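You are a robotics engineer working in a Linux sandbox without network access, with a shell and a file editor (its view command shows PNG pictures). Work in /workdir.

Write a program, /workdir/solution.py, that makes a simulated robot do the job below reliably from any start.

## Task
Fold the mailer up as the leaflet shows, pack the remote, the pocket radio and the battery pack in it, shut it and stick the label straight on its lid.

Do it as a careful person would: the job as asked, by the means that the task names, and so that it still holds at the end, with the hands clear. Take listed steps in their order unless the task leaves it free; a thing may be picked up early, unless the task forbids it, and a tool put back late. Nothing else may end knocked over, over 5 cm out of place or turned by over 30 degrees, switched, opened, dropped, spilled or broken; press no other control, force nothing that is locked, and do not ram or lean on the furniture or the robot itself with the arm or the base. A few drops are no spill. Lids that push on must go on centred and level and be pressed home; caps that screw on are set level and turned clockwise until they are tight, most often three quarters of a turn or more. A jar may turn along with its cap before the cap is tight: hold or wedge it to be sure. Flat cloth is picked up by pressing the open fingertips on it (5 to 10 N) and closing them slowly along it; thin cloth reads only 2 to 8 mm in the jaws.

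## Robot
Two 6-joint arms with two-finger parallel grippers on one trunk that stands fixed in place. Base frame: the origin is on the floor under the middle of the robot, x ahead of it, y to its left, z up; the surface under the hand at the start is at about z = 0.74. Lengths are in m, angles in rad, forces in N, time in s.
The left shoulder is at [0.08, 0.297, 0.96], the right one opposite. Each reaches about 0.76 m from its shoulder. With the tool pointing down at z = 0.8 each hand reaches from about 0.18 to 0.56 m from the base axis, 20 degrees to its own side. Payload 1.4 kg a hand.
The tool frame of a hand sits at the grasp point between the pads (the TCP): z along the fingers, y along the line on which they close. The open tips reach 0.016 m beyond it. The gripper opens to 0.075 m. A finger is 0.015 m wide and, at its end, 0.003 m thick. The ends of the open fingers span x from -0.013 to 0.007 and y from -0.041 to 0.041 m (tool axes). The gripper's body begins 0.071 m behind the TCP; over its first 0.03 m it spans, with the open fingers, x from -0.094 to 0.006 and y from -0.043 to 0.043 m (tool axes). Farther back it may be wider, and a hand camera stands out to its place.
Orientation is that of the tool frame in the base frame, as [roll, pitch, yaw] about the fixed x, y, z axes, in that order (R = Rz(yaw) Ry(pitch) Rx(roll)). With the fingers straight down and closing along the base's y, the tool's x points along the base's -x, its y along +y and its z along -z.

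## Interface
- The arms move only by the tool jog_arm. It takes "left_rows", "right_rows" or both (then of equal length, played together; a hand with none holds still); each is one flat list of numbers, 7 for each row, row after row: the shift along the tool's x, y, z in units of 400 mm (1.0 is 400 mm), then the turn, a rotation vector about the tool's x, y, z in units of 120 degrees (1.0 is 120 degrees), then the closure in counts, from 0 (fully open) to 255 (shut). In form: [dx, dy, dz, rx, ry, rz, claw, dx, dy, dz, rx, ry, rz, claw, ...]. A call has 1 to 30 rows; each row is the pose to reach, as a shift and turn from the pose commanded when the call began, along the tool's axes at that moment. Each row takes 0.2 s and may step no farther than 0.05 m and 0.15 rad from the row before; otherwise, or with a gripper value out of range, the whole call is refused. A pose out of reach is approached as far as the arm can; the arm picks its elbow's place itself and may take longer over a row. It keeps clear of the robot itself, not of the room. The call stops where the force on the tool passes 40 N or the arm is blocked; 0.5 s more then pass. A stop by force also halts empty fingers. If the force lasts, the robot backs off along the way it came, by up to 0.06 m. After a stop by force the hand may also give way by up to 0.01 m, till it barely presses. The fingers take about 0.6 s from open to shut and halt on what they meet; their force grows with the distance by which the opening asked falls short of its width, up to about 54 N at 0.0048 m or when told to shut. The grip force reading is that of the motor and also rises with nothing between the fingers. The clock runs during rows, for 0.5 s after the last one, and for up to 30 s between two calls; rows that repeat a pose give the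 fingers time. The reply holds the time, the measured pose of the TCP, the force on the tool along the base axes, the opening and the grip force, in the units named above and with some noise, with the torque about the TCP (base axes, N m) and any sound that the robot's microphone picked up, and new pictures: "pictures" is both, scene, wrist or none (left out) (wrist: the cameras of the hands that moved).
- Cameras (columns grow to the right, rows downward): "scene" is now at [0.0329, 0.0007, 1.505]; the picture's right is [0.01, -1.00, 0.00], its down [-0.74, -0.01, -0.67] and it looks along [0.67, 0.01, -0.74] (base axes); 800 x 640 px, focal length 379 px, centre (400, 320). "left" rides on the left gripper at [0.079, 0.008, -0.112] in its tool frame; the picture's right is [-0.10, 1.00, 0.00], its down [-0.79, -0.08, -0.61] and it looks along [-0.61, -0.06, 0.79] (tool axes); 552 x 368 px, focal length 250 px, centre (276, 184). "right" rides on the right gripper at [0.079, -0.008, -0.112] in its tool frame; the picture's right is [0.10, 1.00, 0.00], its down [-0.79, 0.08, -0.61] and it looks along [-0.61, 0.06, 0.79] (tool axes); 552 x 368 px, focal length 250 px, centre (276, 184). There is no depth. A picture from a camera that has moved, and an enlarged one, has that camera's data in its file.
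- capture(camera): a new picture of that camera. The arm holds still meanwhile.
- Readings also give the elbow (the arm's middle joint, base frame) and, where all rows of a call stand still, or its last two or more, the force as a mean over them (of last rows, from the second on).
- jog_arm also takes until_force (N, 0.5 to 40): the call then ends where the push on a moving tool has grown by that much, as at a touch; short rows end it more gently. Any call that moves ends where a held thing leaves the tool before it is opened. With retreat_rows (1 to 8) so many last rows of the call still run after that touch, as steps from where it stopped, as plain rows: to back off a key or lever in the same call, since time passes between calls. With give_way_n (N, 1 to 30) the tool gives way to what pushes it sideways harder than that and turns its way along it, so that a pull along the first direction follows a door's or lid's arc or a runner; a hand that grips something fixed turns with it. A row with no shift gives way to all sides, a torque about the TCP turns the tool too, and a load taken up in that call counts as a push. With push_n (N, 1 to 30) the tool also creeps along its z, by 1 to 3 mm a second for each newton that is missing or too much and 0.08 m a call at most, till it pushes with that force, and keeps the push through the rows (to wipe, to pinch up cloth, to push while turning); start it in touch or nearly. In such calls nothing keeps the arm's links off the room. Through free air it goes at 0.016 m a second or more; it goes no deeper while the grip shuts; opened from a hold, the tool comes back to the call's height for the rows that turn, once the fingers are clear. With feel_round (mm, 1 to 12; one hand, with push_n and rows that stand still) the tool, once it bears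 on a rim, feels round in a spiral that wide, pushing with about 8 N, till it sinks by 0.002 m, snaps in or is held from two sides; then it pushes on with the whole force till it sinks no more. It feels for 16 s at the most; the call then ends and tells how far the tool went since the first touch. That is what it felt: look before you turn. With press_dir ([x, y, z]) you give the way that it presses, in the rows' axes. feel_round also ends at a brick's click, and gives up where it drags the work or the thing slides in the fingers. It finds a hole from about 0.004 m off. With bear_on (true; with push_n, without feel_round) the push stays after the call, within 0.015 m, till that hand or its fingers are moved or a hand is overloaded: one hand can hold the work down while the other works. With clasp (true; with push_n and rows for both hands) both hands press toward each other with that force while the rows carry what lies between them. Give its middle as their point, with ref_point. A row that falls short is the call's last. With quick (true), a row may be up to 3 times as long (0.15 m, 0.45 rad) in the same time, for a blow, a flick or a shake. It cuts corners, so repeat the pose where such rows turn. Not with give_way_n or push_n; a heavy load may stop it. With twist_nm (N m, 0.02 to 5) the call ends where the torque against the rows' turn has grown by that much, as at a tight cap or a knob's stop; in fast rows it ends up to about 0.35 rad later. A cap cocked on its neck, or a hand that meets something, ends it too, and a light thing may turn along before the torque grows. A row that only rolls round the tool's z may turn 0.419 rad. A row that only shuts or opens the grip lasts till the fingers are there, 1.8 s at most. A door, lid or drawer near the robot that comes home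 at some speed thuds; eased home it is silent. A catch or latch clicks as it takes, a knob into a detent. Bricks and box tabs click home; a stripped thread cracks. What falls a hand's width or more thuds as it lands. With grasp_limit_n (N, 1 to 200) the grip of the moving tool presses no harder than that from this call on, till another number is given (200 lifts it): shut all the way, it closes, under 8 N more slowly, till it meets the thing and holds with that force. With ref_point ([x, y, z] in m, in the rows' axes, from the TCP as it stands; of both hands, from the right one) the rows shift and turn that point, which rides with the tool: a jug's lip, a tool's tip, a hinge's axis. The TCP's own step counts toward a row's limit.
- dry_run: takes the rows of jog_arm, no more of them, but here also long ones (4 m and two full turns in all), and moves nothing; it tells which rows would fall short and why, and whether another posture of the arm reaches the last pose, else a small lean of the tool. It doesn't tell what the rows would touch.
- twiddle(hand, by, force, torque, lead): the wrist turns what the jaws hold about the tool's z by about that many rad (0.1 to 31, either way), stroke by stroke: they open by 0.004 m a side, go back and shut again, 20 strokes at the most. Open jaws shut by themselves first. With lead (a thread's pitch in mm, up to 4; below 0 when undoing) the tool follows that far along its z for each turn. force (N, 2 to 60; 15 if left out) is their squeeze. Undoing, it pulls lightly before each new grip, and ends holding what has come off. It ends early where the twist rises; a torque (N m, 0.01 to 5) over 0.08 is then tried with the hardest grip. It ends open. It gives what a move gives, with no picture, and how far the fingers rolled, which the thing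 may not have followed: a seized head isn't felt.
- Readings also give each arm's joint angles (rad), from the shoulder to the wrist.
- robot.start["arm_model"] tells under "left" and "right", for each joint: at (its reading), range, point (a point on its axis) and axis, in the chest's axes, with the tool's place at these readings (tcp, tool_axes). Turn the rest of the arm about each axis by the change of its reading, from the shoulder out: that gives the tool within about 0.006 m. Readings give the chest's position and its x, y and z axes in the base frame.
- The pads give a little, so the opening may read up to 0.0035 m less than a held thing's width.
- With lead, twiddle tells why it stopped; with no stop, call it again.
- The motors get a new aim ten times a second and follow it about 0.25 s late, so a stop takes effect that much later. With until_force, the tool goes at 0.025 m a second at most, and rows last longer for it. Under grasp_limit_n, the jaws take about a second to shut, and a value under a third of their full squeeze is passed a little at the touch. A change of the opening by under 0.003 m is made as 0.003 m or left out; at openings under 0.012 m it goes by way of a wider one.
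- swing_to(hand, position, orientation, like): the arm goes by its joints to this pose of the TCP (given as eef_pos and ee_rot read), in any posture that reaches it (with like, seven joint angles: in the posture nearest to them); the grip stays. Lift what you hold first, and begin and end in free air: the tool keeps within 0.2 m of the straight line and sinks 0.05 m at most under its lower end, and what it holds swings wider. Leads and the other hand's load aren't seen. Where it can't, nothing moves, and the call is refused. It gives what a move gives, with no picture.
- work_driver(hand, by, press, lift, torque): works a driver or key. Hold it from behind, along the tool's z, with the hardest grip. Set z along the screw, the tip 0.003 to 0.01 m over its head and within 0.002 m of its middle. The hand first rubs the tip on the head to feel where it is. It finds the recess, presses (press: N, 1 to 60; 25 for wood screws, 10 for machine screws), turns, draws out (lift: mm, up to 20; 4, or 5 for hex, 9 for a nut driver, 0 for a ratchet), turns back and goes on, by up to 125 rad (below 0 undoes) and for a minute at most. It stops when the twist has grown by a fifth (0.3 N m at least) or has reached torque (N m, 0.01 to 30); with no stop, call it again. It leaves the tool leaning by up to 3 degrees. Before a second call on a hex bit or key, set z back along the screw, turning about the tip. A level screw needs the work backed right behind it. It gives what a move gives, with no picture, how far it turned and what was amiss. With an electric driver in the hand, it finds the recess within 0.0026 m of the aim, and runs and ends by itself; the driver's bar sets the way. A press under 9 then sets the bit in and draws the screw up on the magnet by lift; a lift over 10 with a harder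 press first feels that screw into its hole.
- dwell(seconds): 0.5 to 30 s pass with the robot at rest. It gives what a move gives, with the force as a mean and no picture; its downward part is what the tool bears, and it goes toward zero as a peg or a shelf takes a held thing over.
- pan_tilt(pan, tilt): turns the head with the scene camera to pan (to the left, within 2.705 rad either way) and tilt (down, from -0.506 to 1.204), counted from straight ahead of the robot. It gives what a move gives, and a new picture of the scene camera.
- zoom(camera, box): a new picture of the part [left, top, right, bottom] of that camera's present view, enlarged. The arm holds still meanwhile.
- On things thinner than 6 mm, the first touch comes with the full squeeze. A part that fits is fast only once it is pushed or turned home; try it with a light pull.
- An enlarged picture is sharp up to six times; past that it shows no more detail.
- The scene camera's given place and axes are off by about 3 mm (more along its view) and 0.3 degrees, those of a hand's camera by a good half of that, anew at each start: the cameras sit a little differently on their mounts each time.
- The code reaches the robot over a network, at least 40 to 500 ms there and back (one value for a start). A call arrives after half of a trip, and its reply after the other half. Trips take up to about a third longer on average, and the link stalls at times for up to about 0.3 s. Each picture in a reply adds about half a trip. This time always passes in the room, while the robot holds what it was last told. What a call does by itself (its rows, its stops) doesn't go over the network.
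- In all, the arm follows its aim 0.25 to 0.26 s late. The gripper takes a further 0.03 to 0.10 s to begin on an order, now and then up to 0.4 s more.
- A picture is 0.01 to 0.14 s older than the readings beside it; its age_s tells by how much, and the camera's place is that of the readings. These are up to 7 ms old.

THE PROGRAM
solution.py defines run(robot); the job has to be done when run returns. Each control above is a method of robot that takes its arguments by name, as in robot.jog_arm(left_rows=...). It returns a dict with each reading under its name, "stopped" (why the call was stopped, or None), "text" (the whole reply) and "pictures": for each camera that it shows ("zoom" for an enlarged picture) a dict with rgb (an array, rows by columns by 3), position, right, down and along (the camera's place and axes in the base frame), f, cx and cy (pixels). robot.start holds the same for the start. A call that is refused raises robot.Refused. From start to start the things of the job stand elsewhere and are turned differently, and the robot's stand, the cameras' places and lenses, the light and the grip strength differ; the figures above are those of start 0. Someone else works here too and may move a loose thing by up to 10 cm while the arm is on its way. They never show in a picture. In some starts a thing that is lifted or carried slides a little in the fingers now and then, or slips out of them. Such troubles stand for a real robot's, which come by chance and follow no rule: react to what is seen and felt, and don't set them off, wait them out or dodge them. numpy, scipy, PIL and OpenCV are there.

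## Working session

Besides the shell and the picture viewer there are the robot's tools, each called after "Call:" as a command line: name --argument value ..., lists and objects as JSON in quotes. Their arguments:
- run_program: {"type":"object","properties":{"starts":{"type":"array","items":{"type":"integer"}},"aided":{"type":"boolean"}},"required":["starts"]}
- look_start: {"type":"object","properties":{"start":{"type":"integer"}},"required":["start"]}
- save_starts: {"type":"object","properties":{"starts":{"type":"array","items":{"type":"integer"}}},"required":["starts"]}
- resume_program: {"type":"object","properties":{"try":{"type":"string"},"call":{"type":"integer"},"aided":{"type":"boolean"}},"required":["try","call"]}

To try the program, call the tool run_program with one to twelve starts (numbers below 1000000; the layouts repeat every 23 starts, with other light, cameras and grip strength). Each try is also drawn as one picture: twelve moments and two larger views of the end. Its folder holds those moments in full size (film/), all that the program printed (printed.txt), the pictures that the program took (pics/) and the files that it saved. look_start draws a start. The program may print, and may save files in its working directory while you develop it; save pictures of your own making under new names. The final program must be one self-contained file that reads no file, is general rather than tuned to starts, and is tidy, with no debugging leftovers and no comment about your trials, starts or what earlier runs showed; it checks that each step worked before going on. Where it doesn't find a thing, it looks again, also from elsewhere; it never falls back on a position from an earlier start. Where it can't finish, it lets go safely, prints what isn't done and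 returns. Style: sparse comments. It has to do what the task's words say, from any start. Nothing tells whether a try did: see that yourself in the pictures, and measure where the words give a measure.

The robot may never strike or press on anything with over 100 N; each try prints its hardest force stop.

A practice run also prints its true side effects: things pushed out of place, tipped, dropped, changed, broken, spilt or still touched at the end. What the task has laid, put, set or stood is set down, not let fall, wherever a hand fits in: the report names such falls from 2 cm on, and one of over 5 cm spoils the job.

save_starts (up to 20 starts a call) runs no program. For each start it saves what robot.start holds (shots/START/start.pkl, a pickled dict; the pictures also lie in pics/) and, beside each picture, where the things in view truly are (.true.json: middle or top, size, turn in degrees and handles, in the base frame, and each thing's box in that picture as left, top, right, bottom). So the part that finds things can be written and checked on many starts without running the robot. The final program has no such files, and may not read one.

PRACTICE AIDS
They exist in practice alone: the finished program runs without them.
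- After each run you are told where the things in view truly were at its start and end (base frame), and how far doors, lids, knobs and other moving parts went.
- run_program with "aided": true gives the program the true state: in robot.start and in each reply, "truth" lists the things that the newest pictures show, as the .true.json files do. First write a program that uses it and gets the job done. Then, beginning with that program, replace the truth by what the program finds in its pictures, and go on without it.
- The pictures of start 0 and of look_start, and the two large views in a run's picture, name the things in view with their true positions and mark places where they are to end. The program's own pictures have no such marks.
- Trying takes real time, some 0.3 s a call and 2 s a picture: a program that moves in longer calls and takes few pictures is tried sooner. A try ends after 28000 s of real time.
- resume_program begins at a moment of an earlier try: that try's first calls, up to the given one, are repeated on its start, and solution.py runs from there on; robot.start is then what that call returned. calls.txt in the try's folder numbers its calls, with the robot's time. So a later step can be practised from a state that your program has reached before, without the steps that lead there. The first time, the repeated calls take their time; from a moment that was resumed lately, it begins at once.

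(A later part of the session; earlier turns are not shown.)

```bash
cd /workdir && cat src/i_pack.py src/x_dev.py src/f_slide.py
```

```text
# ---------------------------------------------------------------- the things to pack
# Where each thing goes in the box (mm), and how far the hand leans toward the front to keep off the walls.
PACKING = {'remote': (0, 37, 17), 'radio': (28, -19, -9), 'battery pack': (-52, -21, -6)}


def thing_grip(F, pitch, flip, at, above=0.0):
    """The pose that holds a thing lying at F by its long sides."""
    along = vec(sin(pitch), 0, -cos(pitch))
    T = tool_at(vec(at, 0, 0.003 + 0.0065 * abs(sin(pitch))), along, flip * np.cross(along, vec(0, 1, 0)))
    return shifted(F @ T, above * UP)


def plan_shift(job, name, goal):
    """How to take a thing so that it can be set down at the goal: the turn of its frame in the grasp, and the grip."""
    size, F = SIZES[name], job.places[name]

    def turn(quarters, lean, skew):
        return pose(p=size[1] / 2 * abs(sin(lean)) * UP / 2) @ pose(rot([0, 0, rad(90 * quarters + skew)]) @ rot([rad(lean), 0, 0]))

    def stroke(quarters, lean, skew, *grip):
        return [thing_grip(G, *grip, h) for G, h in ((F @ turn(quarters, lean, skew), 0.06), (F @ turn(quarters, lean, skew), 0), (goal, 0.1), (goal, 0))]
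    quarters = (0, 1, 2, 3) if size[0] < 0.06 else (0, 2)
    for leans, skews, ats, least in (((0,), (0,), (0,), -0.012), ((0, 10, -10), (0, 14, -14), (0, -0.2 * size[0], 0.2 * size[0]), -0.018)):
        try:
            option, _ = choose(job, job.left, stroke, (quarters, leans, skews, (0, 12, -12, 24, -24, 34, -34, 43, -43), (1, -1), ats),
                               gap=size[1] + 0.008, name='the ' + name, skip=[name], least=least)
            return turn(*option[:3]), option[3:]
        except Trouble:
            pass
    return None, None


def draw_near(job, name):
    """A fingertip behind one end of a thing draws that end toward the shoulder."""
    arm, size, F = job.left, SIZES[name], job.places[name]
    away = np.sign(F[:3, 1] @ (F[:3, 3] - arm.chain.point[0]))

    def stroke(end, tilt, roll):
        tip = apply(F, [end * (size[0] / 2 - 0.016), away * (size[1] / 2 + 0.008 + size[2] * sin(tilt) / cos(tilt)), 0.006])
        azimuth = azimuth_from(arm, tip)
        T = tool_at(tip, heading(azimuth, tilt), heading(azimuth, tilt - 90)) @ pose(rot([0, 0, rad(roll)]))
        return [shifted(T, up * UP - back * heading(azimuth, 90)) for back, up in ((0, 0.035), (0, 0), (0.075, 0), (0.065, 0.04))]
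    option, _ = choose(job, arm, stroke, ((1, -1, 0), (30, 15, 38, 46, 54), (0, 90, -90)), name='the ' + name, skip=[name])
    way = stroke(*option)
    go(job, arm, way[0], SHUT)
    job.bot.move({arm: way[1:]}, speed=0.08)


def holds(arm, name):
    return abs(arm.gap + 0.001 - SIZES[name][1]) < 0.007


def take(job, name, goal):
    """Pick a thing up; gives where it lay and its grip, or None if it has to be looked for again."""
    bot, arm, size = job.bot, job.left, SIZES[name]
    turn, grip = plan_shift(job, name, goal)
    if grip is None:
        draw_near(job, name)
        return None
    F = job.places[name]
    view = bot.hand_view(arm, go(job, arm, thing_grip(F @ turn, *grip, 0.06), claw_for(min(0.075, size[1] + 0.026)), pictures='wrist'))
    seen = job.spot(view, name, F[:3, 3])
    audit_thing(job, view, name, seen)
    if seen is not None:
        spin = wrap(yaw_of(seen) - yaw_of(F), np.pi / 2 if size[0] < 0.06 else np.pi)
        if np.linalg.norm(seen[:3, 3] - F[:3, 3]) > 0.035 or abs(spin) > rad(12):
            return None
        F = flat_pose(*seen[:2, 3], yaw_of(F) + spin / 2)
    bot.move({arm: [thing_grip(F @ turn, *grip, h) for h in (0.025, 0.001)]}, speed=0.1)
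    bot.settle({arm: thing_grip(F @ turn, *grip)}, 0.002, 1)
    bot.grip({arm: SHUT}, grasp_limit_n=35)
    say(job, arm, f'gripped {name} {arm.gap}')
    if not holds(arm, name):
        bot.grip({arm: OPEN})
    bot.move({arm: thing_grip(F @ turn, *grip, 0.035)}, speed=0.1)
    return (F @ turn, grip) if holds(arm, name) else None


def set_down(job, name, goal, grip, height):
    """Carry the held thing over the goal, see how it sits in the fingers, and set it down."""
    bot, arm, size = job.bot, job.left, SIZES[name]
    in_hand, radius = inv(thing_grip(np.eye(4), *grip)), size[2] / 2 + 0.002
    load = balls_at(in_hand, [(x * (size[0] / 2 - radius), y * (size[1] / 2 - radius), size[2] / 2) for x in (-1, -0.5, 0, 0.5, 1) for y in (-1, 1)], radius)
    job.things.pop(name, None)
    view = bot.hand_view(arm, go_laden(job, arm, thing_grip(goal, *grip, height), load, pictures='wrist'))
    if holds(arm, name):
        mask = robot_mask(view, [arm], 3)
        view.T = flat_pose(0.4, 0, 0) @ inv(arm.now @ in_hand) @ view.T
        seen = find_thing(view, mask, name, (0.28, -0.1), (0.52, 0.1))
        slid = 0 if seen is None else np.clip(seen[0, 3] - 0.4, -0.04, 0.04)
        audit_thing(job, view, name, seen, slid)
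        grip = (*grip[:2], grip[2] - slid)
        bot.move({arm: [thing_grip(goal, *grip, h) for h in (height - 0.01, 0.02)]}, speed=0.1)
        bot.settle({arm: thing_grip(goal, *grip, 0.018)}, 0.002, 1)
        bot.move({arm: shifted(arm.aim, -0.02 * UP)}, speed=0.04, rest=1)
        say(job, arm, f'set {name} {arm.gap}')
    bot.move({arm: (shifted(arm.now, 0.001 * UP), claw_for(size[1] + 0.008))}, rest=3)
    bot.move({arm: [shifted(arm.aim, h * UP) for h in (0.025, height)]}, speed=0.1)


def shift_thing(job, name, goal, height):
    """Take a thing to the goal, or back if the way there fails; tells whether it was picked up."""
    taken = take(job, name, goal)
    if taken:
        origin, grip = taken
        try:
            set_down(job, name, goal, grip, height)
        except Trouble:
            if holds(job.left, name):
                set_down(job, name, origin, grip, 0.045)
                job.note(name, job.places[name])
            raise
    return bool(taken)


def parking_places(job, name, busy):
    """Free places on the table, the handiest first."""
    size, F, shoulder = SIZES[name], job.places[name], job.left.chain.point[0]
    outline = np.array([(x, y, 0) for x in np.linspace(-0.5, 0.5, 5) for y in (-0.5, 0.5)]) * size
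    others, found = [block for n, block in job.things.items() if n != name], []
    for x in np.arange(0.3, 0.58, 0.02):
        for y in np.arange(0.1, job.high[1], 0.02):
            for yaw in rad([0, 45, 90, 135]):
                P = apply(flat_pose(x, y, yaw), outline)
                balls = np.c_[P + 0.005 * UP, np.zeros(len(P))]
                room = min((P[:, :2] - job.low).min() - 0.025, (job.high - P[:, :2]).min() - 0.025, gap_to_blocks(balls, others).min() - 0.035, gap_to_balls(balls, busy).min() - 0.008)
                reach = np.hypot(x - shoulder[0], y - shoulder[1])
                found.append((-300 * min(room, 0) + 4 * max(reach - 0.42, 0) + np.hypot(x - F[0, 3], y - F[1, 3]) + 0.03 * abs(wrap(yaw - yaw_of(F), np.pi)), x, y, yaw))
    return [flat_pose(*f[1:]) for f in sorted(found)[:12]]


def in_the_way(job, name, busy):
    return gap_to_blocks(busy, [job.things[name]]).min() < 0


def clear_away(job, busy):
    """Move the things out of the space that `busy` fills with balls."""
    for name in sorted(PACKING, key=lambda n: -job.places[n][1, 3]):
        for attempt in range(7):
            if not in_the_way(job, name, busy):
                break
            goal = parking_places(job, name, busy)[attempt // 2]
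            if shift_thing(job, name, goal, 0.045):
                job.note(name, goal)
            job.free_view()
            job.search(name)
        else:
            raise Trouble(f'the {name} could not be moved out of the way')


def packed(job, name):
    return (abs(apply(inv(job.B), job.places[name][:3, 3])[:2]) < (0.09, 0.06)).all()


def seek_in_box(job, name):
    view = job.bot.overview(corners(job.B, job.angles))
    mask = robot_mask(view, job.bot.arms)
    fill_hull(mask, view, apply(panel_frames(job.B, job.angles)['front'], PLATES[1]), 1)
    F = find_thing(view, mask, name, job.B[:2, 3] - 0.12, job.B[:2, 3] + 0.12, z=TABLE + CARD)
    audit_thing(job, view, name, F)
    return F is not None and job.note(name, F) is not None


def pack(job, name):
    x, y, lean = PACKING[name]
    for _ in range(6):
        job.search(name)
        if packed(job, name):
            return
        goal = job.B @ pose(rot([rad(lean), 0, 0]), (x / 1000, y / 1000, CARD + SIZES[name][1] / 2 * abs(sin(lean))))
        moved = shift_thing(job, name, goal, 0.095)
        job.free_view()
        job.look()
        if moved and seek_in_box(job, name) and packed(job, name):
            return
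    raise Trouble(f'the {name} is not in the mailer')


import pickle as _pickle, base64 as _b64, zlib as _zlib, time as _time, traceback as _tb
from PIL import Image as _Image
np.set_printoptions(precision=4, suppress=True, linewidth=200)
def save(name, obj):
    _pickle.dump(obj, open(name + '.pkl', 'wb'))
def savepic(name, pic):
    _Image.fromarray(pic['rgb'] if isinstance(pic, dict) else pic).save(name + '.png')
def _plain(o):
    return {k: v for k, v in o.__dict__.items() if k not in ('robot', 'bot', 'left', 'right', 'arms', 'chain', 'reply', 'head', 'holder', 'rgb', 'tints')}
def _state(job):
    bot = job.bot
    return dict(job=_plain(job), holder=job.holder and job.holder.hand, bot=_plain(bot), arms=[_plain(a) for a in bot.arms], chains=[a.chain.__dict__ for a in bot.arms],
                head=_plain(bot.head), calls=bot.calls)
def checkpoint(job, name):
    save(f'ck_{name}', _state(job))
    print('CHECKPOINT', name, 'call', job.bot.calls, 'clock', _log[-1]['clock'] if _log else 0, 'real %.0f' % (_time.time() - _t0), flush=True)
def restore(robot, d=None):
    d = d or _pickle.loads(_zlib.decompress(_b64.b64decode(STATE)))
    def make(cls, dd):
        o = cls.__new__(cls); o.__dict__.update(dd); return o
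    job = make(Job, d['job']); bot = job.bot = make(Robot, d['bot']); bot.robot = robot
    bot.arms = tuple(make(Arm, a) for a in d['arms']); bot.left, bot.right = job.left, job.right = bot.arms
    for a, c in zip(bot.arms, d['chains']): a.chain = make(Chain, c)
    bot.head = make(View, d['head']); bot.reply = robot and robot.start
    bot.__dict__.setdefault('moved', ()); bot.__dict__.setdefault('clicks', 0); bot.__dict__.setdefault('aims', {}); job.__dict__.setdefault('tries', 0)
    for a in bot.arms: a.__dict__.setdefault('trim', np.zeros(3)); a.__dict__.setdefault('adrift', False)
    job.holder = d.get('holder') and getattr(job, d['holder'])
    return job
NAMES = {'front wall': 'front', 'back wall': 'back', 'lid': 'lid', 'tuck flap': 'flap'}
for _s, _S in (('left', 'L'), ('right', 'R')):
    for _a, _b in (('front ear', 'fear'), ('back ear', 'bear'), ('lid wing', 'wing'), ('outer wall', 'outer'), ('wall top', 'top'), ('inner wall', 'inner')): NAMES[_s + ' ' + _a] = _b + _S
def truth(reply):
    return {t['name'].replace('mailer ', '').replace('pocket ', ''): t for t in reply.get('truth') or []}
def angles_of(reply):
    return {NAMES[n]: t['now'] for n, t in truth(reply).items() if n in NAMES and 'now' in t}
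_t0, _log, _shots, _said = _time.time(), [], [], {}
_call = Robot.call
def _logged(self, name, **args):
    r = _call(self, name, **args)
    if 'left_eef_pos' in r:
        _log.append(dict(n=self.calls, name=name, clock=r.get('clock'), truth=r.get('truth'), stopped=r['stopped'], text=r['text'][-200:],
                         **{a.hand: dict(q=a.q, order=a.order, aim_q=a.aim_q, F=a.force, gap=a.gap, grip=r[a.hand + '_gripper_force']) for a in self.arms}))
    return r
Robot.call = _logged
def news(reply):
    """the true angles that changed since they were last printed"""
    out = {n: round(a) for n, a in angles_of(reply).items() if abs(a - _said.get(n, 0)) > 2.5}
    _said.update(out)
    return ' '.join(f'{n}={a}' for n, a in out.items())
def _box(reply):
    m = truth(reply).get('mailer')
    return '(%.0f %.0f %.0f%s)' % (m['centre'][0] * 1e3, m['centre'][1] * 1e3, m['yaw'], ' t%d' % m['tilt'] if m['tilt'] else '') if m else ''
def _f(v):
    return '[' + ' '.join('%.0f' % x for x in v) + ']'
def say(job, a, tag, point=(0, 0, TIP)):
    r = job.bot.reply; at = lambda T: _f(apply(inv(job.B) @ T, point) * 1e3)
    print(job.bot.calls, tag, a.hand[0], at(a.now), 'aim', at(a.aim), 'F', _f(a.force @ job.B[:3, :3]), _box(r), news(r))
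def _shot(im, name):
    out = np.zeros((288, 360, 3), np.uint8); h = round(360 * im.shape[0] / im.shape[1])
    out[:h] = cv2.resize(im, (360, h), interpolation=cv2.INTER_AREA)[:288]
    cv2.putText(out, name, (4, 18), 0, 0.55, (255, 255, 0), 2)
    _shots.append(out)
    k = (len(_shots) - 1) // 16
    S = _shots[16 * k:]; S = S + [0 * out] * (-len(S) % 4)
    cv2.imwrite(f'sheet{k}.jpg', np.vstack([np.hstack(S[i:i + 4]) for i in range(0, len(S), 4)])[..., ::-1])
def _keep(job, view, **more):
    cv2.imwrite(f'v{job.bot.calls}.png', view.rgb[..., ::-1])
    save(f'v{job.bot.calls}', dict(view=_plain(view), truth=job.bot.reply.get('truth'), state=_state(job), **more))
def audit(job, view, prior, spread, x, expected, share, clear, attempt):
    r = job.bot.reply; m = truth(r).get('mailer'); true = angles_of(r); est = dict(zip(FOLDS, np.degrees(x[3:])))
    err = _f([(x[0] - m['centre'][0]) * 1e3, (x[1] - m['centre'][1]) * 1e3, wrap(np.degrees(x[2]) - m['yaw'], 360)]) if m else ''
    bad = ' '.join(f'{n}:{est[n]:.0f}/{true.get(n, np.nan):.0f}' for n in FOLDS if n in expected or abs(est[n] - true.get(n, est[n])) > 6)
    print(job.bot.calls, f'LOOK{len(_shots)} try {attempt} share {share:.2f}', '' if clear else 'unclear', 'at', _f([x[0] * 1e3, x[1] * 1e3, np.degrees(x[2])]), 'moved', _f((x - prior)[:3] * [1e3, 1e3, 57.3]), 'err', err, bad, '|', news(r))
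    im = view.rgb.copy()
    for T, plate in zip(panel_frames(flat_pose(*x[:3]), est).values(), PLATES):
        cv2.polylines(im, [view.project(apply(T, plate[1::2])).round().astype(np.int32)], True, (0, 255, 0), 1)
    _shot(im, f'{len(_shots)} @{job.bot.calls} ' + ' '.join(expected)); _keep(job, view, prior=prior, spread=spread, x=x, expected=expected)
def audit_thing(job, view, name, F, slid=None):
    t = truth(job.bot.reply).get(name); im = view.rgb.copy()
    if F is not None:
        cv2.polylines(im, [view.project(apply(F, block_corners(SIZES[name])[:4])).round().astype(np.int32)], True, (0, 255, 0), 1)
    print(job.bot.calls, f'THING{len(_shots)}', name, None if F is None else _f([*F[:2, 3] * 1e3, np.degrees(yaw_of(F))]), 'true', t and (_f([*np.array(t['centre']) * 1e3, t['yaw'], t['tilt']])), '' if slid is None else 'slid %.0f' % (slid * 1e3))
    _shot(im, f'{len(_shots)} @{job.bot.calls} {name}'); _keep(job, view, name=name, F=F)
def peek(job, name, p=(0, 50, 60), s=0.2):
    v = job.bot.overview(apply(job.B, [vec(*p) / 1000 + s * vec(a, b, 0) for a in (-1, 1) for b in (-1, 1)]), 0.0)
    _shot(v.rgb, f'{len(_shots)} @{job.bot.calls} {name}'); _keep(job, v)
    print(job.bot.calls, f'PEEK{len(_shots) - 1}', name, _box(job.bot.reply), news(job.bot.reply))
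def lab(job, tag, F=None):
    peek(job, tag, (20, 0, 75) if F is None else apply(inv(job.B), F[:3, 3]) * 1000, 0.11); t = truth(job.bot.reply).get('label', {})
    print('   label', [t.get(k) for k in ('centre', 'yaw', 'tilt', 'foot_top_z')], job.right.gap)
def explain(job, name, arm, option, room, slack, balls, states, skip, avoid):
    names = ['table', 'stand'] + [n for n in job.things if n not in skip] + [n for n in PANELS if n not in skip for _ in range(1 + n.startswith('wing'))]
    worst = []
    for k, state in enumerate(states or [None] * len(balls)):
        for n, b in zip(names, blocks(job, state, skip)):
            g = gap_to_blocks(balls[k], [b]) - ROOM; worst.append((g.min(), n, k, g.argmin()))
    if avoid is not None:
        g = gap_to_balls(balls, avoid) - 0.012; k, i = np.unravel_index(g.argmin(), g.shape); worst.append((g.min(), 'arm', k, i))
    seen = {}
    for g, n, k, i in sorted(worst):
        if g < 0.002 and n not in seen: seen[n] = '%s:%.0f@%d/%s' % (n, g * 1e3, k, 'arm%d' % i if i < 10 else 'body%d' % (i - 10) if i < 10 + len(BODY_BALLS) else 'fin%d' % ((i - 10 - len(BODY_BALLS)) % len(FINGER_BALLS)))
    print('  choose', name, arm.hand[0], [round(float(o), 3) for o in option], 'room %.0f slack %.2f' % (room * 1e3, slack), *list(seen.values())[:4])
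_print, _brief = print, []
def dev_run(robot, first=0, last=99, job=None, quiet=False):
    global print
    if quiet:
        _out = open('log.txt', 'w')
        def print(*a, **k):
            _print(*a, file=_out, flush=True)
            if isinstance(a[0], str) and a[0].startswith(('GAVE', 'CRASH', 'ALL DONE')): _print(*a)
    job = job or (restore(robot) if first else Job(robot))
    try:
        for k, step in list(enumerate(steps(job)))[first:last]:
            print(f'== STEP {k} {step[0]}')
            insist(job, *step)
            checkpoint(job, k + 1)
        if last >= len(steps(job)): withdraw(job); print('ALL DONE')
    except Trouble as t:
        print('GAVE UP', t, [f'{f.name}:{f.lineno}' for f in _tb.extract_tb(t.__traceback__)][1:])
    except Exception:
        print('CRASH', _tb.format_exc()[-900:])
    finally:
        save('log', _log)
    return job
def FORCE_RETRY(job, arm, gap):
    return False


# ---------------------------------------------------------------- laying the blank straight
def station(job, y, margin=0.1):
    """The mailer's pose square before the robot, its middle at least `margin` from the table's edge."""
    return flat_pose(max(0.39, job.low[0] + margin), y, -np.pi / 2)


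def outline_gap(B, obstacles, points=FLAT[0][::4]):
    """For points on the blank's outline, the gap to the nearest obstacle."""
    P = apply(B, points) + 0.004 * UP
    return gap_to_blocks(np.c_[P, np.zeros(len(P))], obstacles)


def work_place(job):
    """Where the blank is folded: as far left as the feeder asks, and short of the leaflet."""
    def clear(y):
        return all(outline_gap(station(job, y, margin), [job.things['feeder']]).min() > room for margin, room in ((0.145, 0.045), (0.1, 0.03)))
    B = station(job, next(filter(clear, np.linspace(0, 0.2, 21)), 0.2), 0.145)
    nearer = np.clip(0.03 - outline_gap(B, [job.things['leaflet']]).min(), 0, min(0.008, B[0, 3] - job.low[0] - 0.145))
    return shifted(B, vec(-nearer, 0, 0))


def slide_route(job, goal):
    """Poses of the blank from here to the goal that keep clear of what must stay in place."""
    obstacles = FIXED[1:] + [job.things[n] for n in ('feeder', 'leaflet', 'wall')]
    turn = wrap(yaw_of(goal) - yaw_of(job.B))
    n = int(max(abs(turn) / rad(8), apart(job.B, goal)[0] / 0.03)) + 2
    straight, yaws = np.linspace(job.B[:2, 3], goal[:2, 3], n + 1), yaw_of(job.B) + np.linspace(0, turn, n + 1)

    def poses(x):
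        return [flat_pose(*p, yaw) for p, yaw in zip(straight + np.pad(x.reshape(-1, 2), ((1, 1), (0, 0))), yaws)]

    def misfit(x):
        lack = [np.linalg.norm(np.maximum(0.025 - outline_gap(B, obstacles), 0)) for B in poses(x)[1:-1]]
        return np.r_[lack, 0.5 * np.diff(np.pad(x.reshape(-1, 2), ((1, 1), (0, 0))), axis=0).ravel()]
    return poses(least_squares(misfit, np.zeros(2 * n - 2), max_nfev=15).x)


def pointing(arm, tip):
    """A pose that points down at the tip, leaning as the arm's reach asks."""
    azimuth, reach = azimuth_from(arm, tip), np.linalg.norm((tip - arm.chain.point[0])[:2])
    tilt = max(0.0, 250 * (reach - 0.43))
    return tool_at(tip, heading(azimuth, tilt), heading(azimuth, tilt - 90))


def inner_points(angles):
    """Points well inside the blank's outline, on the panels that lie flat."""
    grid = np.stack(np.meshgrid(np.arange(-0.22, 0.23, 0.02), np.arange(-0.1, 0.3, 0.02)), -1).reshape(-1, 2)
    grid = grid[np.any([inside(PANELS[name][3], grid) for name, T in panel_frames(np.eye(4), angles).items() if T[2, 2] > cos(8)], 0)]
    grid = np.c_[grid, np.zeros(len(grid))]
    return grid[np.linalg.norm(grid[:, None] - FLAT[0], axis=2).min(1) > 0.024]


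def slide_grips(job, route):
    """Two points of the blank by which the hands can take it farthest along the route, and how far."""
    grid = inner_points(job.angles)
    P = np.array([apply(B, grid) for B in route])
    free = gap_to_blocks(np.concatenate([P + 0.07 * UP, np.full(P.shape[:2] + (1,), 0.075)], 2), [job.things['feeder']]) > 0
    reach = [np.linalg.norm((P - a.chain.point[0])[..., :2], axis=2) for a in job.bot.arms]
    good = [free & (r < 0.52) & (P[..., 0] > max(0.29, job.low[0] + 0.025)) & (a.side * P[..., 1] > -0.06) for a, r in zip(job.bot.arms, reach)]
    steps = np.cumprod(good[0][:, :, None] & good[1][:, None] & (P[:, :, None, 1] - P[:, None, :, 1] > 0.17), 0).sum(0)
    span = np.minimum(np.linalg.norm(grid[:, None] - grid, axis=2), 0.34)
    i, j = np.unravel_index(np.argmax(steps + 10 * span - 10 * (reach[0].max(0)[:, None] + reach[1].max(0)).clip(0.86)), steps.shape)
    if steps[i, j] < 2:
        raise Trouble('the hands cannot slide the mailer')
    return dict(zip(job.bot.arms, grid[[i, j]] + CARD * UP)), route[:steps[i, j]]


def slide_blank(job, goal):
    """Both hands press lightly on the blank and take it to the goal, stroke by stroke."""
    bot = job.bot

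    def press(arm, tip, force, along=vec(0, 0, 0)):
        return arm.pressing(pointing(arm, tip), force * (0.5 * along - UP))
    for _ in range(12):
        if near_to(job.B, goal, 0.012, 3.5):
            return
        grips, route = slide_grips(job, slide_route(job, goal)[:7])
        print('slide', {a.hand: g for a, g in grips.items()}, len(route), route[-1][:2, 3], np.degrees(yaw_of(route[-1])))
        ways = {a: np.array([apply(B, g) for B in route]) for a, g in grips.items()}
        # The card creeps under the fingertips, so they go a little farther than it is to.
        ways = {a: np.vstack([P, P[-1] + (P[-1] - P[-2]) * min(1, 0.006 / (np.linalg.norm(P[-1] - P[-2]) + 1e-6))]) for a, P in ways.items()}
        go_both(job, {a: (pointing(a, P[0] + 0.025 * UP), SHUT) for a, P in ways.items()})
        bot.move({a: [press(a, P[0] + 0.005 * UP, 0), press(a, P[0], 6)] for a, P in ways.items()}, speed=0.08)
        for a in ways: say(job, a, 'down')
        bot.move({a: [press(a, p, 6, d / (np.linalg.norm(d) + 0.001)) for p, d in zip(P, np.diff(P, axis=0, prepend=[2 * P[0] - P[1]]))]
                  for a, P in ways.items()}, speed=0.08)
        for a in ways: say(job, a, f'slid lag {(ways[a][-1] - a.tip) * 1e3}')
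        bot.move({a: [press(a, a.tip, 1), pointing(a, a.tip + 0.03 * UP)] for a in ways})
        job.B = blend(job.B, route[-1], 0.9)
        job.look()
    raise Trouble('the mailer could not be laid straight')
```

```bash
cd /workdir && cat tmp/lib.py tmp/c9.py tmp/st.sh; ls runs | tail -14; W=170 tmp/st.sh 061_start42 15 18 | head -150
```

```text
import glob,pickle,sys,time
exec(''.join(open(f).read() for f in sorted(glob.glob('/workdir/src/[a-w]_*.py'))))
np.set_printoptions(precision=4,suppress=True,linewidth=170)
def mk(cls,d):
    o=cls.__new__(cls); o.__dict__.update(d); return o
def sheet(ims,cols,size,name='/workdir/tmp/v.png'):
    S=[cv2.resize(np.ascontiguousarray(i),size,interpolation=cv2.INTER_AREA) for i in ims]; S=[s if s.ndim==3 else np.dstack([s]*3) for s in S]; S+=[0*S[0]]*(-len(S)%cols)
    cv2.imwrite(name,np.vstack([np.hstack(S[i:i+cols]) for i in range(0,len(S),cols)])[...,::-1])
exec(open('/workdir/src/x_dev.py').read())
def load(run,k):
    return restore(None,pickle.load(open(f'/workdir/runs/{run}/ck_{k}.pkl','rb')))
def logof(run):
    return {e['n']:e for e in pickle.load(open(f'/workdir/runs/{run}/log.pkl','rb'))}
def bname(i):
    return 'arm%d' % i if i < 10 else 'body%d' % (i - 10) if i < 10 + len(BODY_BALLS) else 'fin%d' % ((i - 10 - len(BODY_BALLS)) % len(FINGER_BALLS))
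def pairs(A,B,n=4):
    d=np.linalg.norm(A[:,None,:3]-B[None,:,:3],axis=2)-A[:,None,3]-B[None,:,3]
    return ' '.join('%s-%s:%.0f'%(bname(i),bname(j),d[i,j]*1e3) for i,j in zip(*np.unravel_index(np.argsort(d,axis=None)[:n],d.shape)))
exec(open('tmp/lib.py').read())
for run,n,k in (('058_start13',318,18),('058_start15',88,1),('058_start1',276,14)):
    L=logof(run); job=load(run,k)
    for i in (n-1,n,n+1):
        e=L[i]
        for a in job.bot.arms:
            if np.abs(e[a.hand]['q']-L[i-1][a.hand]['q']).max()<0.002 if i-1 in L else False: continue
            q=e[a.hand]['q']; b=a.balls(q,e[a.hand]['gap'])
            g={nm:gap_to_blocks(b,[bl]) for nm,bl in [('table',FIXED[0]),('stand',FIXED[1])]+list(job.things.items())}
            print(run,i,e['name'],a.hand,'q',q.round(2),'tip',_f(apply(a.true(q),[0,0,TIP])*1e3),'F',e[a.hand]['F'],' '.join('%s:%.0f/%s'%(nm,v.min()*1e3,bname(v.argmin())) for nm,v in g.items() if v.min()<0.03))
    print([l for l in open(f'runs/{run}/calls.txt') if l.startswith(str(n))][0][:200]); print([l for l in open(f'runs/{run}/log.txt') if f'! {n} ' in l][0][:400])
#!/bin/bash
# st.sh run first [last]
f=/workdir/runs/$1/log.txt; [ -f $f ] || f=/workdir/runs/$1/printed.txt
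awk -v a=$2 -v b=${3:-$2} '/^== STEP/{p=($3>=a && $3<=b)} p' $f | grep -v CHECKPOINT | sed -E -e 's/([0-9]\.[0-9]{3})[0-9]+/\1/g' -e 's/  +/ /g' -e 's/ try 0//' -e 's/(the readings are.*|the commanded pose is now.*)//' | cut -c1-${W:-160}
060_start7
060_start9
061_start24
061_start25
061_start27
061_start28
061_start30
061_start32
061_start34
061_start35
061_start37
061_start38
061_start39
061_start42
== STEP 15 lock the left side
329 LOOK41 share 0.92 at [391 37 -90] moved [-0 -1 1] err [1 -4 0] topL:34/26 innerL:1/9 | 
332 clamped 0.002 r [19 -65 9] aim [20 -64 10] F [1 -1 1] (390 41 -90) 
334 LOOK42 share 0.91 at [392 37 -90] moved [1 0 0] err [2 -4 0] | 
 choose the side l [-25.0, 20.0] room 0 slack 0.67 flap:0@4/arm7
336 roll [148 0 78] l [-161 -23 65] aim [-160 -22 66] F [-1 -0 -3] (390 41 -90) outerL=57
337 roll [110 0 83] l [-126 -28 69] aim [-124 -29 69] F [1 5 -3] (390 41 -90) outerL=85
338 roll [83 0 72] l [-113 -31 59] aim [-112 -40 48] F [-7 1 10] (390 41 -90) topL=95 fearL=90 outerL=90
339 roll [81 0 67] l [-111 -31 60] aim [-113 -47 41] F [-8 -0 12] (390 41 -90) topL=99
340 roll [81 0 62] l [-111 -32 60] aim [-114 -51 36] F [-9 -2 19] (390 41 -90) 
341 roll [81 0 58] l [-111 -32 61] aim [-115 -54 32] F [-7 -4 21] (390 41 -90) 
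342 roll [70 0 43] l [-113 -34 61] aim [-104 -53 23] F [-9 -7 29] (390 41 -90) innerL=13
 ! 343 jog_arm ['stopped in row 4 (left hand): the force on the tool passed its limit at 41 N (
lock the left side: a hand met something
352 LOOK43 share 0.94 at [392 36 -90] moved [1 -1 0] err [1 -3 0] outerL:51/51 topL:53/58 innerL:14/9 | innerL=9 topL=58 fearL=87 outerL=51
355 clamped 0.002 r [21 -67 8] aim [20 -64 10] F [0 -0 0] (389 40 -89) 
357 LOOK44 share 0.93 at [391 37 -90] moved [-2 1 0] err [2 -3 -1] | 
 choose the side l [-15.0, 28.0] room 1 slack 0.56 arm:1@4/arm7
359 roll [129 0 79] l [-140 -9 53] aim [-144 -12 63] F [-3 4 -0] (389 40 -89) outerL=74
360 roll [105 0 79] l [-122 -12 58] aim [-123 -20 61] F [-7 -0 5] (389 40 -89) outerL=90 fearL=90
361 roll [83 0 72] l [-114 -8 60] aim [-113 -32 46] F [-14 -5 20] (393 35 -91) topL=85 fearL=98 bearL=98
362 roll [81 0 67] l [-111 -10 61] aim [-114 -41 38] F [-14 -9 25] (393 35 -91) topL=89 fearL=106 bearL=107
363 roll [81 0 62] l [-111 -11 58] aim [-116 -46 32] F [-16 -8 31] (393 35 -91) 
 ! 364 jog_arm ['stopped in row 5 (left hand): the force on the tool passed its limit at 41 N (
lock the left side: a hand met something
374 LOOK45 share 0.94 at [394 32 -90] moved [3 -4 -0] err [2 -4 0] outerL:52/52 topL:53/58 innerL:13/8 | topL=58 fearL=87 outerL=52
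377 clamped 0.002 r [22 -66 7] aim [20 -64 10] F [4 -4 3] (391 36 -90) bearL=88
379 LOOK46 share 0.92 at [392 33 -90] moved [-2 1 0] err [1 -3 0] | 
381 carried r [24 -68 4] aim [62 -93 -34] F [1 -1 18] (388 54 -90) 
382 LOOK47 share 0.93 at [389 50 -90] moved [-1 0 0] err [1 -4 0] | 
 choose the side l [-15.0, 28.0] room 4 slack 0.56
384 roll [129 0 79] l [-140 -14 57] aim [-144 -12 64] F [-2 2 -0] (388 54 -90) outerL=70
385 roll [105 0 79] l [-116 -16 61] aim [-123 -20 62] F [-2 2 2] (388 54 -90) topL=67 outerL=90 fearL=90
386 roll [83 0 72] l [-113 -19 59] aim [-112 -32 46] F [-12 -4 18] (388 54 -90) topL=99
387 roll [81 0 67] l [-109 -20 60] aim [-113 -41 38] F [-14 -7 26] (388 54 -90) 
388 roll [81 0 62] l [-110 -22 57] aim [-114 -46 32] F [-15 -9 27] (388 54 -90) 
 ! 389 jog_arm ['stopped in row 4 (left hand): the force on the tool passed its limit at 42 N (
lock the left side: a hand met something
399 LOOK48 share 0.94 at [391 50 -90] moved [1 -0 -0] err [2 -4 -0] outerL:52/51 topL:55/59 innerL:14/9 | topL=59 fearL=87 outerL=51
402 clamped 0.002 r [21 -67 7] aim [20 -64 10] F [1 -2 1] (388 54 -90) 
404 LOOK49 share 0.92 at [389 50 -90] moved [-1 0 -0] err [1 -4 -0] | 
 choose the side l [-15.0, 28.0] room 4 slack 0.57
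406 roll [128 0 79] l [-142 -14 56] aim [-143 -12 63] F [-2 1 3] (388 54 -90) topL=64 outerL=67
407 roll [105 0 79] l [-116 -16 60] aim [-123 -20 61] F [-3 3 3] (388 54 -90) topL=71 outerL=89
408 roll [83 0 72] l [-98 -21 52] aim [-112 -32 47] F [-1 1 2] (388 54 -90) topL=99 fearL=90 innerL=18
409 roll [81 0 67] l [-93 -23 47] aim [-112 -41 38] F [-1 3 5] (388 54 -90) innerL=26
410 roll [81 0 62] l [-92 -26 41] aim [-114 -46 32] F [1 1 4] (388 54 -90) innerL=37
411 roll [81 0 58] l [-95 -33 33] aim [-116 -51 28] F [1 1 3] (388 54 -90) innerL=50
412 roll [70 0 43] l [-91 -40 21] aim [-106 -49 19] F [-3 -2 4] (388 54 -90) innerL=53
413 gap 0.033 0.033 1.4 l [-89 -30 5] aim [-94 -28 10] F [-2 -1 3] (388 54 -90) innerL=60
414 gap 0.026 0.027 0.1 l [-94 -29 5] aim [-98 -29 11] F [1 0 2] (388 54 -90) innerL=81 topL=86
415 gap 0.019 0.020 5.6 l [-97 -29 6] aim [-101 -29 11] F [1 1 1] (388 54 -90) innerL=94 topL=76
 ! 416 jog_arm ['stopped in row 5 (left hand): the held thing left the tool; 
418 gap 0.014 0.013 0.4 l [-101 -21 21] aim [-98 -15 24] F [1 -0 -2] (389 54 -91) innerL=107 topL=70
 ! 419 jog_arm ['stopped in row 5 (left hand): the held thing left the tool; 
421 gap 0.009 0.010 3.2 l [-102 -26 13] aim [-106 -29 11] F [-2 -2 4] (389 55 -90) innerL=110
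 ! 422 jog_arm ['heard: click, click', 'stopped in row 4 (left hand): the held thing left the tool; 
424 gap 0.009 0.009 1.2 l [-101 -27 3] aim [-113 -46 -13] F [-2 -3 14] (390 55 -90) innerL=100 topL=80
428 LOOK50 share 0.92 at [391 52 -91] moved [2 1 -0] err [1 -3 -1] back:89/nan outerL:90/90 topL:85/80 innerL:95/99 | 
== STEP 16 open the lid wide
 choose the lid l [115.0, 65.0, 0.0] room 12 slack 0.43
430 leant l [-73 134 126] aim [-78 131 118] F [0 -3 2] (390 55 -90) lid=-44
432 LOOK51 share 0.92 at [391 51 -91] moved [-0 -0 -0] err [1 -4 -1] lid:-24/-22 | lid=-22
== STEP 17 pack the remote
438 LOOK52 share 0.95 at [392 52 -90] moved [1 1 0] err [2 -4 -0] | 
439 THING53 remote [443 393 88] true [441 397 748 91 0] 
 choose the remote l [0.0, 0.0, 0.0, 0.0, -1.0, 0.0] room 1 slack 0.77 lid:1@3/fin12 innerR:2@3/fin13
440 THING54 remote [443 396 91] true [447 403 748 91 0] 
443 gripped remote 0.0 l [-344 65 14] aim [-344 50 -3] F [-1 0 10] (390 56 -90) 
447 LOOK55 share 0.94 at [392 52 -90] moved [0 0 -0] err [2 -4 -0] | 
448 THING56 remote [503 431 93] true [501 435 748 95 0] 
 choose the remote l [0.0, 0.0, 0.0, 0.0, -1.0, 0.0] room 1 slack 0.59 lid:1@3/fin12 innerR:2@3/fin13
449 THING57 remote [502 434 95] true [501 435 748 95 0] 
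452 gripped remote 0.039 l [-382 110 2] aim [-383 109 5] F [3 -9 1] (390 56 -90) 
455 THING58 remote [400 0 0] true [423 56 849 -91 16] slid 0
458 set remote 0.039 l [-0 34 9] aim [1 39 15] F [-0 0 2] (390 56 -90) 
462 LOOK59 share 0.95 at [392 52 -90] moved [0 -0 -0] err [1 -4 -0] | 
463 THING60 remote [428 49 90] true [425 53 751 -91 0] 
== STEP 18 pack the radio
464 THING61 radio [681 421 172] true [678 426 749 -9 0] 
 choose the radio l [2.0, 0.0, 0.0, 34.0, -1.0, 0.0] room -12 slack 0.35 outerL:-12@3/body12 topL:-12@3/body12 fearL:-9@3/body12 innerL:-6@3/body12
465 THING62 radio [727 420 -5] true [678 426 749 -9 0] 
467 LOOK63 share 0.94 at [392 52 -90] moved [-0 0 0] err [1 -4 -0] | 
468 THING64 radio [681 421 172] true [678 426 749 -9 0] 
 choose the radio l [2.0, 0.0, 0.0, 34.0, -1.0, 0.0] room -12 slack 0.35 outerL:-12@3/body12 topL:-12@3/body12 fearL:-9@3/body12 innerL:-6@3/body12
469 THING65 radio [708 423 -7] true [678 426 749 -9 0] 
 ! 471 jog_arm ['stopped in row 1 (left hand): the force on the tool passed its limit at 40 N (
pack the radio: a hand met something
476 LOOK66 share 0.94 at [392 52 -90] moved [0 0 -0] err [1 -4 -0] | 
477 THING67 radio [681 421 172] true [678 426 749 -9 0] 
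 choose the radio l [2.0, 0.0, 0.0, 34.0, -1.0, 0.0] room -12 slack 0.35 outerL:-12@3/body12 topL:-12@3/body12 fearL:-9@3/body12 innerL:-6@3/body12
pack the radio: the left hand did not arrive
483 LOOK68 share 0.94 at [392 52 -90] moved [0 -0 -0] err [1 -4 -0] | 
484 THING69 radio [681 421 172] true [678 426 749 -9 0] 
 choose the radio l [2.0, 0.0, 0.0, 34.0, -1.0, 0.0] room -12 slack 0.35 outerL:-12@3/body12 topL:-12@3/body12 fearL:-9@3/body12 innerL:-6@3/body12
pack the radio: the left hand did not arrive
490 LOOK70 share 0.94 at [392 52 -90] moved [-0 0 0] err [1 -4 -0] | 
491 THING71 radio [681 421 172] true [678 426 749 -9 0] 
 choose the radio l [2.0, 0.0, 0.0, 34.0, -1.0, 0.0] room -12 slack 0.35 outerL:-12@3/body12 topL:-12@3/body12 fearL:-9@3/body12 innerL:-6@3/body12
pack the radio: the left hand did not arrive
497 LOOK72 share 0.94 at [392 52 -90] moved [-0 -0 -0] err [1 -4 -0] | 
498 THING73 radio [681 421 172] true [678 426 749 -9 0] 
 choose the radio l [2.0, 0.0, 0.0, 34.0, -1.0, 0.0] room -12 slack 0.35 outerL:-12@3/body12 topL:-12@3/body12 fearL:-9@3/body12 innerL:-6@3/body12
pack the radio: the left hand did not arrive
504 LOOK74 share 0.94 at [392 52 -90] moved [0 -0 0] err [1 -4 -0] | 
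505 THING75 radio [681 421 172] true [678 426 749 -9 0] 
 choose the radio l [2.0, 0.0, 0.0, 34.0, -1.0, 0.0] room -12 slack 0.35 outerL:-12@3/body12 topL:-12@3/body12 fearL:-9@3/body12 innerL:-6@3/body12
pack the radio: the left hand did not arrive
GAVE UP pack the radio ['insist:2477']
```

```bash
cd /workdir && cat src/e_survey.py
```

```text
# ---------------------------------------------------------------- getting ready
FEEDER = vec(0.12, 0.118, 0.075)


def rest_pose(arm):
    return tool_at(vec(0.2, arm.side * (0.47 if arm.side > 0 else 0.42), 0.98), -UP, vec(-1, -0.8 * arm.side, 0))


def corners(B, angles):
    F = panel_frames(B, angles)
    return np.vstack([apply(F[n], np.c_[p[3], np.zeros(len(p[3]))]) for n, p in PANELS.items()])


def azimuth_from(arm, point):
    d = point - arm.chain.point[0]
    return np.degrees(np.arctan2(d[1], d[0]))


class Job:
    def __init__(self, robot):
        self.bot = Robot(robot)
        self.left, self.right = self.bot.arms
        self.B, self.angles, self.locked, self.holder = None, dict.fromkeys(FOLDS, 0.0), set(), None
        self.things, self.places, self.stations, self.tries = {}, {}, {}, 0

    def at(self, x, y, z):
        """A point given in mm in the mailer's frame."""
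        return apply(self.B, vec(x, y, z) / 1000)

    def way(self, *d):
        """A vector given along the mailer's axes."""
        return self.B[:3, :3] @ vec(*d)

    def on(self, panel, x, y, z, **angles):
        """Where a point of the flat blank is now, or at the given angles; in mm in the mailer's frame."""
        return apply(panel_frames(np.eye(4), {**self.angles, **angles})[panel], vec(x, y, z) / 1000) * 1000

    def normal(self, panel, **angles):
        return panel_frames(self.B, {**self.angles, **angles})[panel][:3, 2]

    def half_width(self, s):
        return 105 if self.angles.get('outer' + 'LR'[s > 0], 0) > 30 else 238

    def tool(self, tip, azimuth, tilt, roll=0.0):
        """Tool pose in the mailer's frame; at roll 0 the camera trails under the hand, at 90 it is on its left."""
        T = tool_at(vec(*tip) / 1000, heading(azimuth, tilt), heading(azimuth, tilt - 90))
        return self.B @ T @ pose(rot([0, 0, rad(roll)]))

    def tip_of(self, arm):
        return apply(inv(self.B), arm.tip) * 1000

    def park(self, *arms):
        self.bot.travel({a: rest_pose(a) for a in arms or self.bot.arms})

    def survey(self):
        """Find the blank, and level the head camera on it."""
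        bot = self.bot
        self.park()
        for target in (vec(0.44, 0, TABLE), vec(0.44, 0.25, TABLE), vec(0.44, -0.25, TABLE)):
            view = bot.turn_head(target)
            view.table = bot.table = table_tint([view])
            B = find_blank(view, robot_mask(view, bot.arms))
            if B is None:
                continue
            view = bot.overview(corners(B, {}))
            mask = robot_mask(view, bot.arms, 15)
            T, _, share = camera_from_blank(view, B, mask, (40, 25, 15, 8, 4, 3), (0.1, 0.1))
            if share > 0.6:
                seen = view.T @ inv(T) @ B
                self.B = flat_pose(*view.on_plane(view.project(seen[:3, 3]), TABLE)[:2], yaw_of(seen))
                bot.head_fix = self.B @ inv(seen)
                print('blank', self.B[:3, 3], np.degrees(yaw_of(self.B)), 'fix', seen[:3, 3] - self.B[:3, 3], np.degrees(rotvec(bot.head_fix[:3, :3])), share)
                return
        raise Trouble('the flat mailer was not found')

    def sight(self, arm, view, reaches, doubt):
        T, cov, share = camera_from_blank(view, self.B, robot_mask(view, self.bot.arms, 8), reaches, doubt)
        if share > 0.75:
            cov = cov + np.diag([0.002 ** 2] * 3 + [0.0005 ** 2] * 3)
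            return arm.q, T, np.linalg.cholesky(np.linalg.inv(cov)).T

    def learn_arm(self, arm):
        """Look at the blank from several postures and fit the arm's errors."""
        bot, views, arm.sights = self.bot, [], []
        middle = apply(self.B, [0, 0.05, 0]) * 0.5 + vec(0.4, 0, TABLE) * 0.5
        for dx, dy, z, tilt, swing, roll in ((-0.04, 0.10, 0.95, 0, 0, 0), (0.02, 0.02, 0.90, 15, 15, 50), (0.03, -0.06, 0.87, 30, 0, 85),
                                             (-0.08, -0.04, 0.85, 10, -25, 30), (-0.09, 0.08, 0.86, 10, -30, -40),
                                             (0.0, 0.05, 0.85, 25, 10, -85), (0.06, 0.11, 0.88, 20, -20, -45), (-0.02, 0.0, 0.92, 12, 20, 0)):
            tip = vec(middle[0] + dx, middle[1] + arm.side * dy, z)
            azimuth = azimuth_from(arm, tip)
            reach = np.linalg.norm((tip - arm.chain.point[0])[:2])
            out = heading(azimuth, 90)
            along = rot(out * rad(swing * arm.side)) @ heading(azimuth, max(tilt, 250 * (reach - 0.44)))
            T = tool_at(tip, along, -out) @ pose(rot([0, 0, rad(roll * arm.side)]))
            T = arm.true(arm.joints_for(T, margin=0.08)[0])
            view = bot.hand_view(arm, bot.travel({arm: (T, OPEN)}, pictures='wrist'))
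            views.append(view)
            sight = self.sight(arm, view, (36, 28, 20, 12, 8, 5, 3) if len(arm.sights) < 2 else (12, 8, 5, 3), (0.2, 0.03))
            if sight:
                arm.sights.append(sight)
                arm.calibrate()
        arm.fingertips, arm.table = find_fingertips(arm, views), table_tint(views)
        misfit = arm.calibrate()
        print(arm.hand, len(arm.sights), len(arm.fingertips), 'rms', misfit.std(), 'base', arm.error[:6] * 1e3, np.degrees(arm.error[6:]), 'cam', (inv(arm.mount) @ arm.camera)[:3, 3] * 1e3)
        if len(arm.sights) < 4:
            raise Trouble(f'the {arm.hand} hand camera did not see the mailer')

    def measure_room(self):
        """The table's edges, the wall at its right end, and the leaflet."""
        view = self.bot.overview()
        self.low, self.high = find_table(view, robot_mask(view, self.bot.arms))
        self.things['wall'] = pose(p=(0.5, self.low[1] - 1.01, 1)), vec(1, 1, 1)
        self.things['leaflet'] = find_leaflet(view) or (pose(p=(1.78, 0, 1)), vec(1, 1, 1))

    def get_ready(self):
        self.survey()
        self.measure_room()
        for name in ('label', *PACKING):
            self.search(name)
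        for arm in self.bot.arms:
            B = self.B
            self.learn_arm(arm)
            self.park(arm)
            self.look()
            if not near_to(B, self.B, 0.004, 1.2):
                raise Trouble('the mailer has moved')
            self.B = B

    def note(self, name, F):
        """Keep a thing's place, and the block that the hands must avoid."""
        if name == 'label':
            F = F @ pose(rot([0, 0, np.pi * (F[0, 1] < 0)]))
            self.things['feeder'] = F @ pose(p=(0, 0.027, -FEEDER[2] / 2)), FEEDER / 2
        else:
            self.things[name] = F @ pose(p=SIZES[name] * UP / 2), SIZES[name] / 2
        self.places[name] = F
        return F

    def spot(self, view, name, near=None, z=None):
        """Find a thing in a picture: anywhere on the table, or near a place."""
        low, high = self.low, np.minimum(self.high, [0.85, 1])
        if near is not None:
            low, high = np.maximum(low, near[:2] - 0.17), np.minimum(high, near[:2] + 0.17)
        shun = [self.things[n] for n in ('leaflet', 'feeder')[:1 + (name != 'label')] if n in self.things and self.things[n][1][0] < 0.5]
        z = z or TABLE + FEEDER[2] * (name == 'label')
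        return find_thing(view, robot_mask(view, self.bot.arms, 6), name, low, high, shun, z)

    def free_view(self):
        for arm in self.bot.arms:
            if arm is not self.holder and apart(arm.now, rest_pose(arm))[0] > 0.05:
                go(self, arm, rest_pose(arm))

    def search(self, name):
        """Look for a thing from above; failing that with the hands away, and then by a hand camera."""
        bot, arm = self.bot, self.right if name == 'label' else self.left
        middle = vec(0.48, 0.3 * arm.side, TABLE)

        def views():
            half = middle + block_corners(vec(0.5, 0.7, 0))
            yield bot.overview(half, 0)
            self.free_view()
            yield bot.overview(half, 0)
            yield bot.overview()
            for dy in (0, 0.15, -0.15):
                go(self, arm, pointing(arm, middle + vec(-0.14, dy, 0.22)), OPEN)
                yield bot.hand_view(arm)
        for view in views():
            F = self.spot(view, name)
            audit_thing(self, view, name, F)
            if F is not None:
                return self.note(name, F)
        raise Trouble(f'the {name} was not found')

    def belief(self, expected):
        """The state that the mailer should have, and its spread."""
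        doubts = {n: 6 if abs(a) > 8 or n in ('lid', 'wingL', 'wingR') else 2 for n, a in self.angles.items()}
        doubts.update({n: 0.5 for n in self.locked})
        doubts.update({n: np.clip(abs(a - self.angles[n]) / 3, 14, 20) for n, a in expected.items()})
        angles = {**self.angles, **expected}
        return np.r_[self.B[:2, 3], yaw_of(self.B), rad([angles[n] for n in FOLDS])], np.r_[0.02, 0.02, 0.1, rad([doubts[n] for n in FOLDS])]

    def look(self, failed=None, **expected):
        """Fit the mailer anew. The folds named have just been worked on and should be near the angles given, or else near those in `failed`."""
        bot, outcomes = self.bot, [expected, {**expected, **failed}] if failed else [expected]
        beliefs = [self.belief(angles) for angles in outcomes]
        self.angles.update(outcomes[-1])
        for attempt, (margin, reach, turns) in enumerate(((0.1, 0.03, 1), (0.15, 0.06, 5), (0.45, 0.13, 12))):
            if attempt:
                self.free_view()
            view = bot.overview(np.vstack([corners(self.B, {**self.angles, **angles}) for angles in outcomes]), margin)
            tracker, wider = Tracker(view, robot_mask(view, bot.arms, 4), self.at(0, 0, 40)), np.r_[2, 2, 2, [1.4] * len(FOLDS)] ** attempt
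            fits = [tracker.fit(prior, spread * wider, reach, 0.05 * np.arange(-turns, turns + 1)) for prior, spread in beliefs]
            _, x, doubt, share = max(fits, key=lambda fit: fit[0])
            doubt = dict(zip(['x', 'y', 'yaw'] + FOLDS, doubt))
            clear = max(doubt['x'], doubt['y']) < 0.0015 and all(doubt[n] < rad(4) for n in expected if n[:3] not in ('top', 'inn', 'fla') and (n, expected[n]) != ('lid', 90))
            audit(self, view, *beliefs[0], x, expected, share, clear, attempt)
            if share > (0.72, 0.65, 0.55)[attempt] and (clear or attempt):
                self.B, self.angles = flat_pose(*x[:3]), dict(zip(FOLDS, np.degrees(x[3:])))
                return
        raise Trouble('the mailer is not seen as it should be')
```

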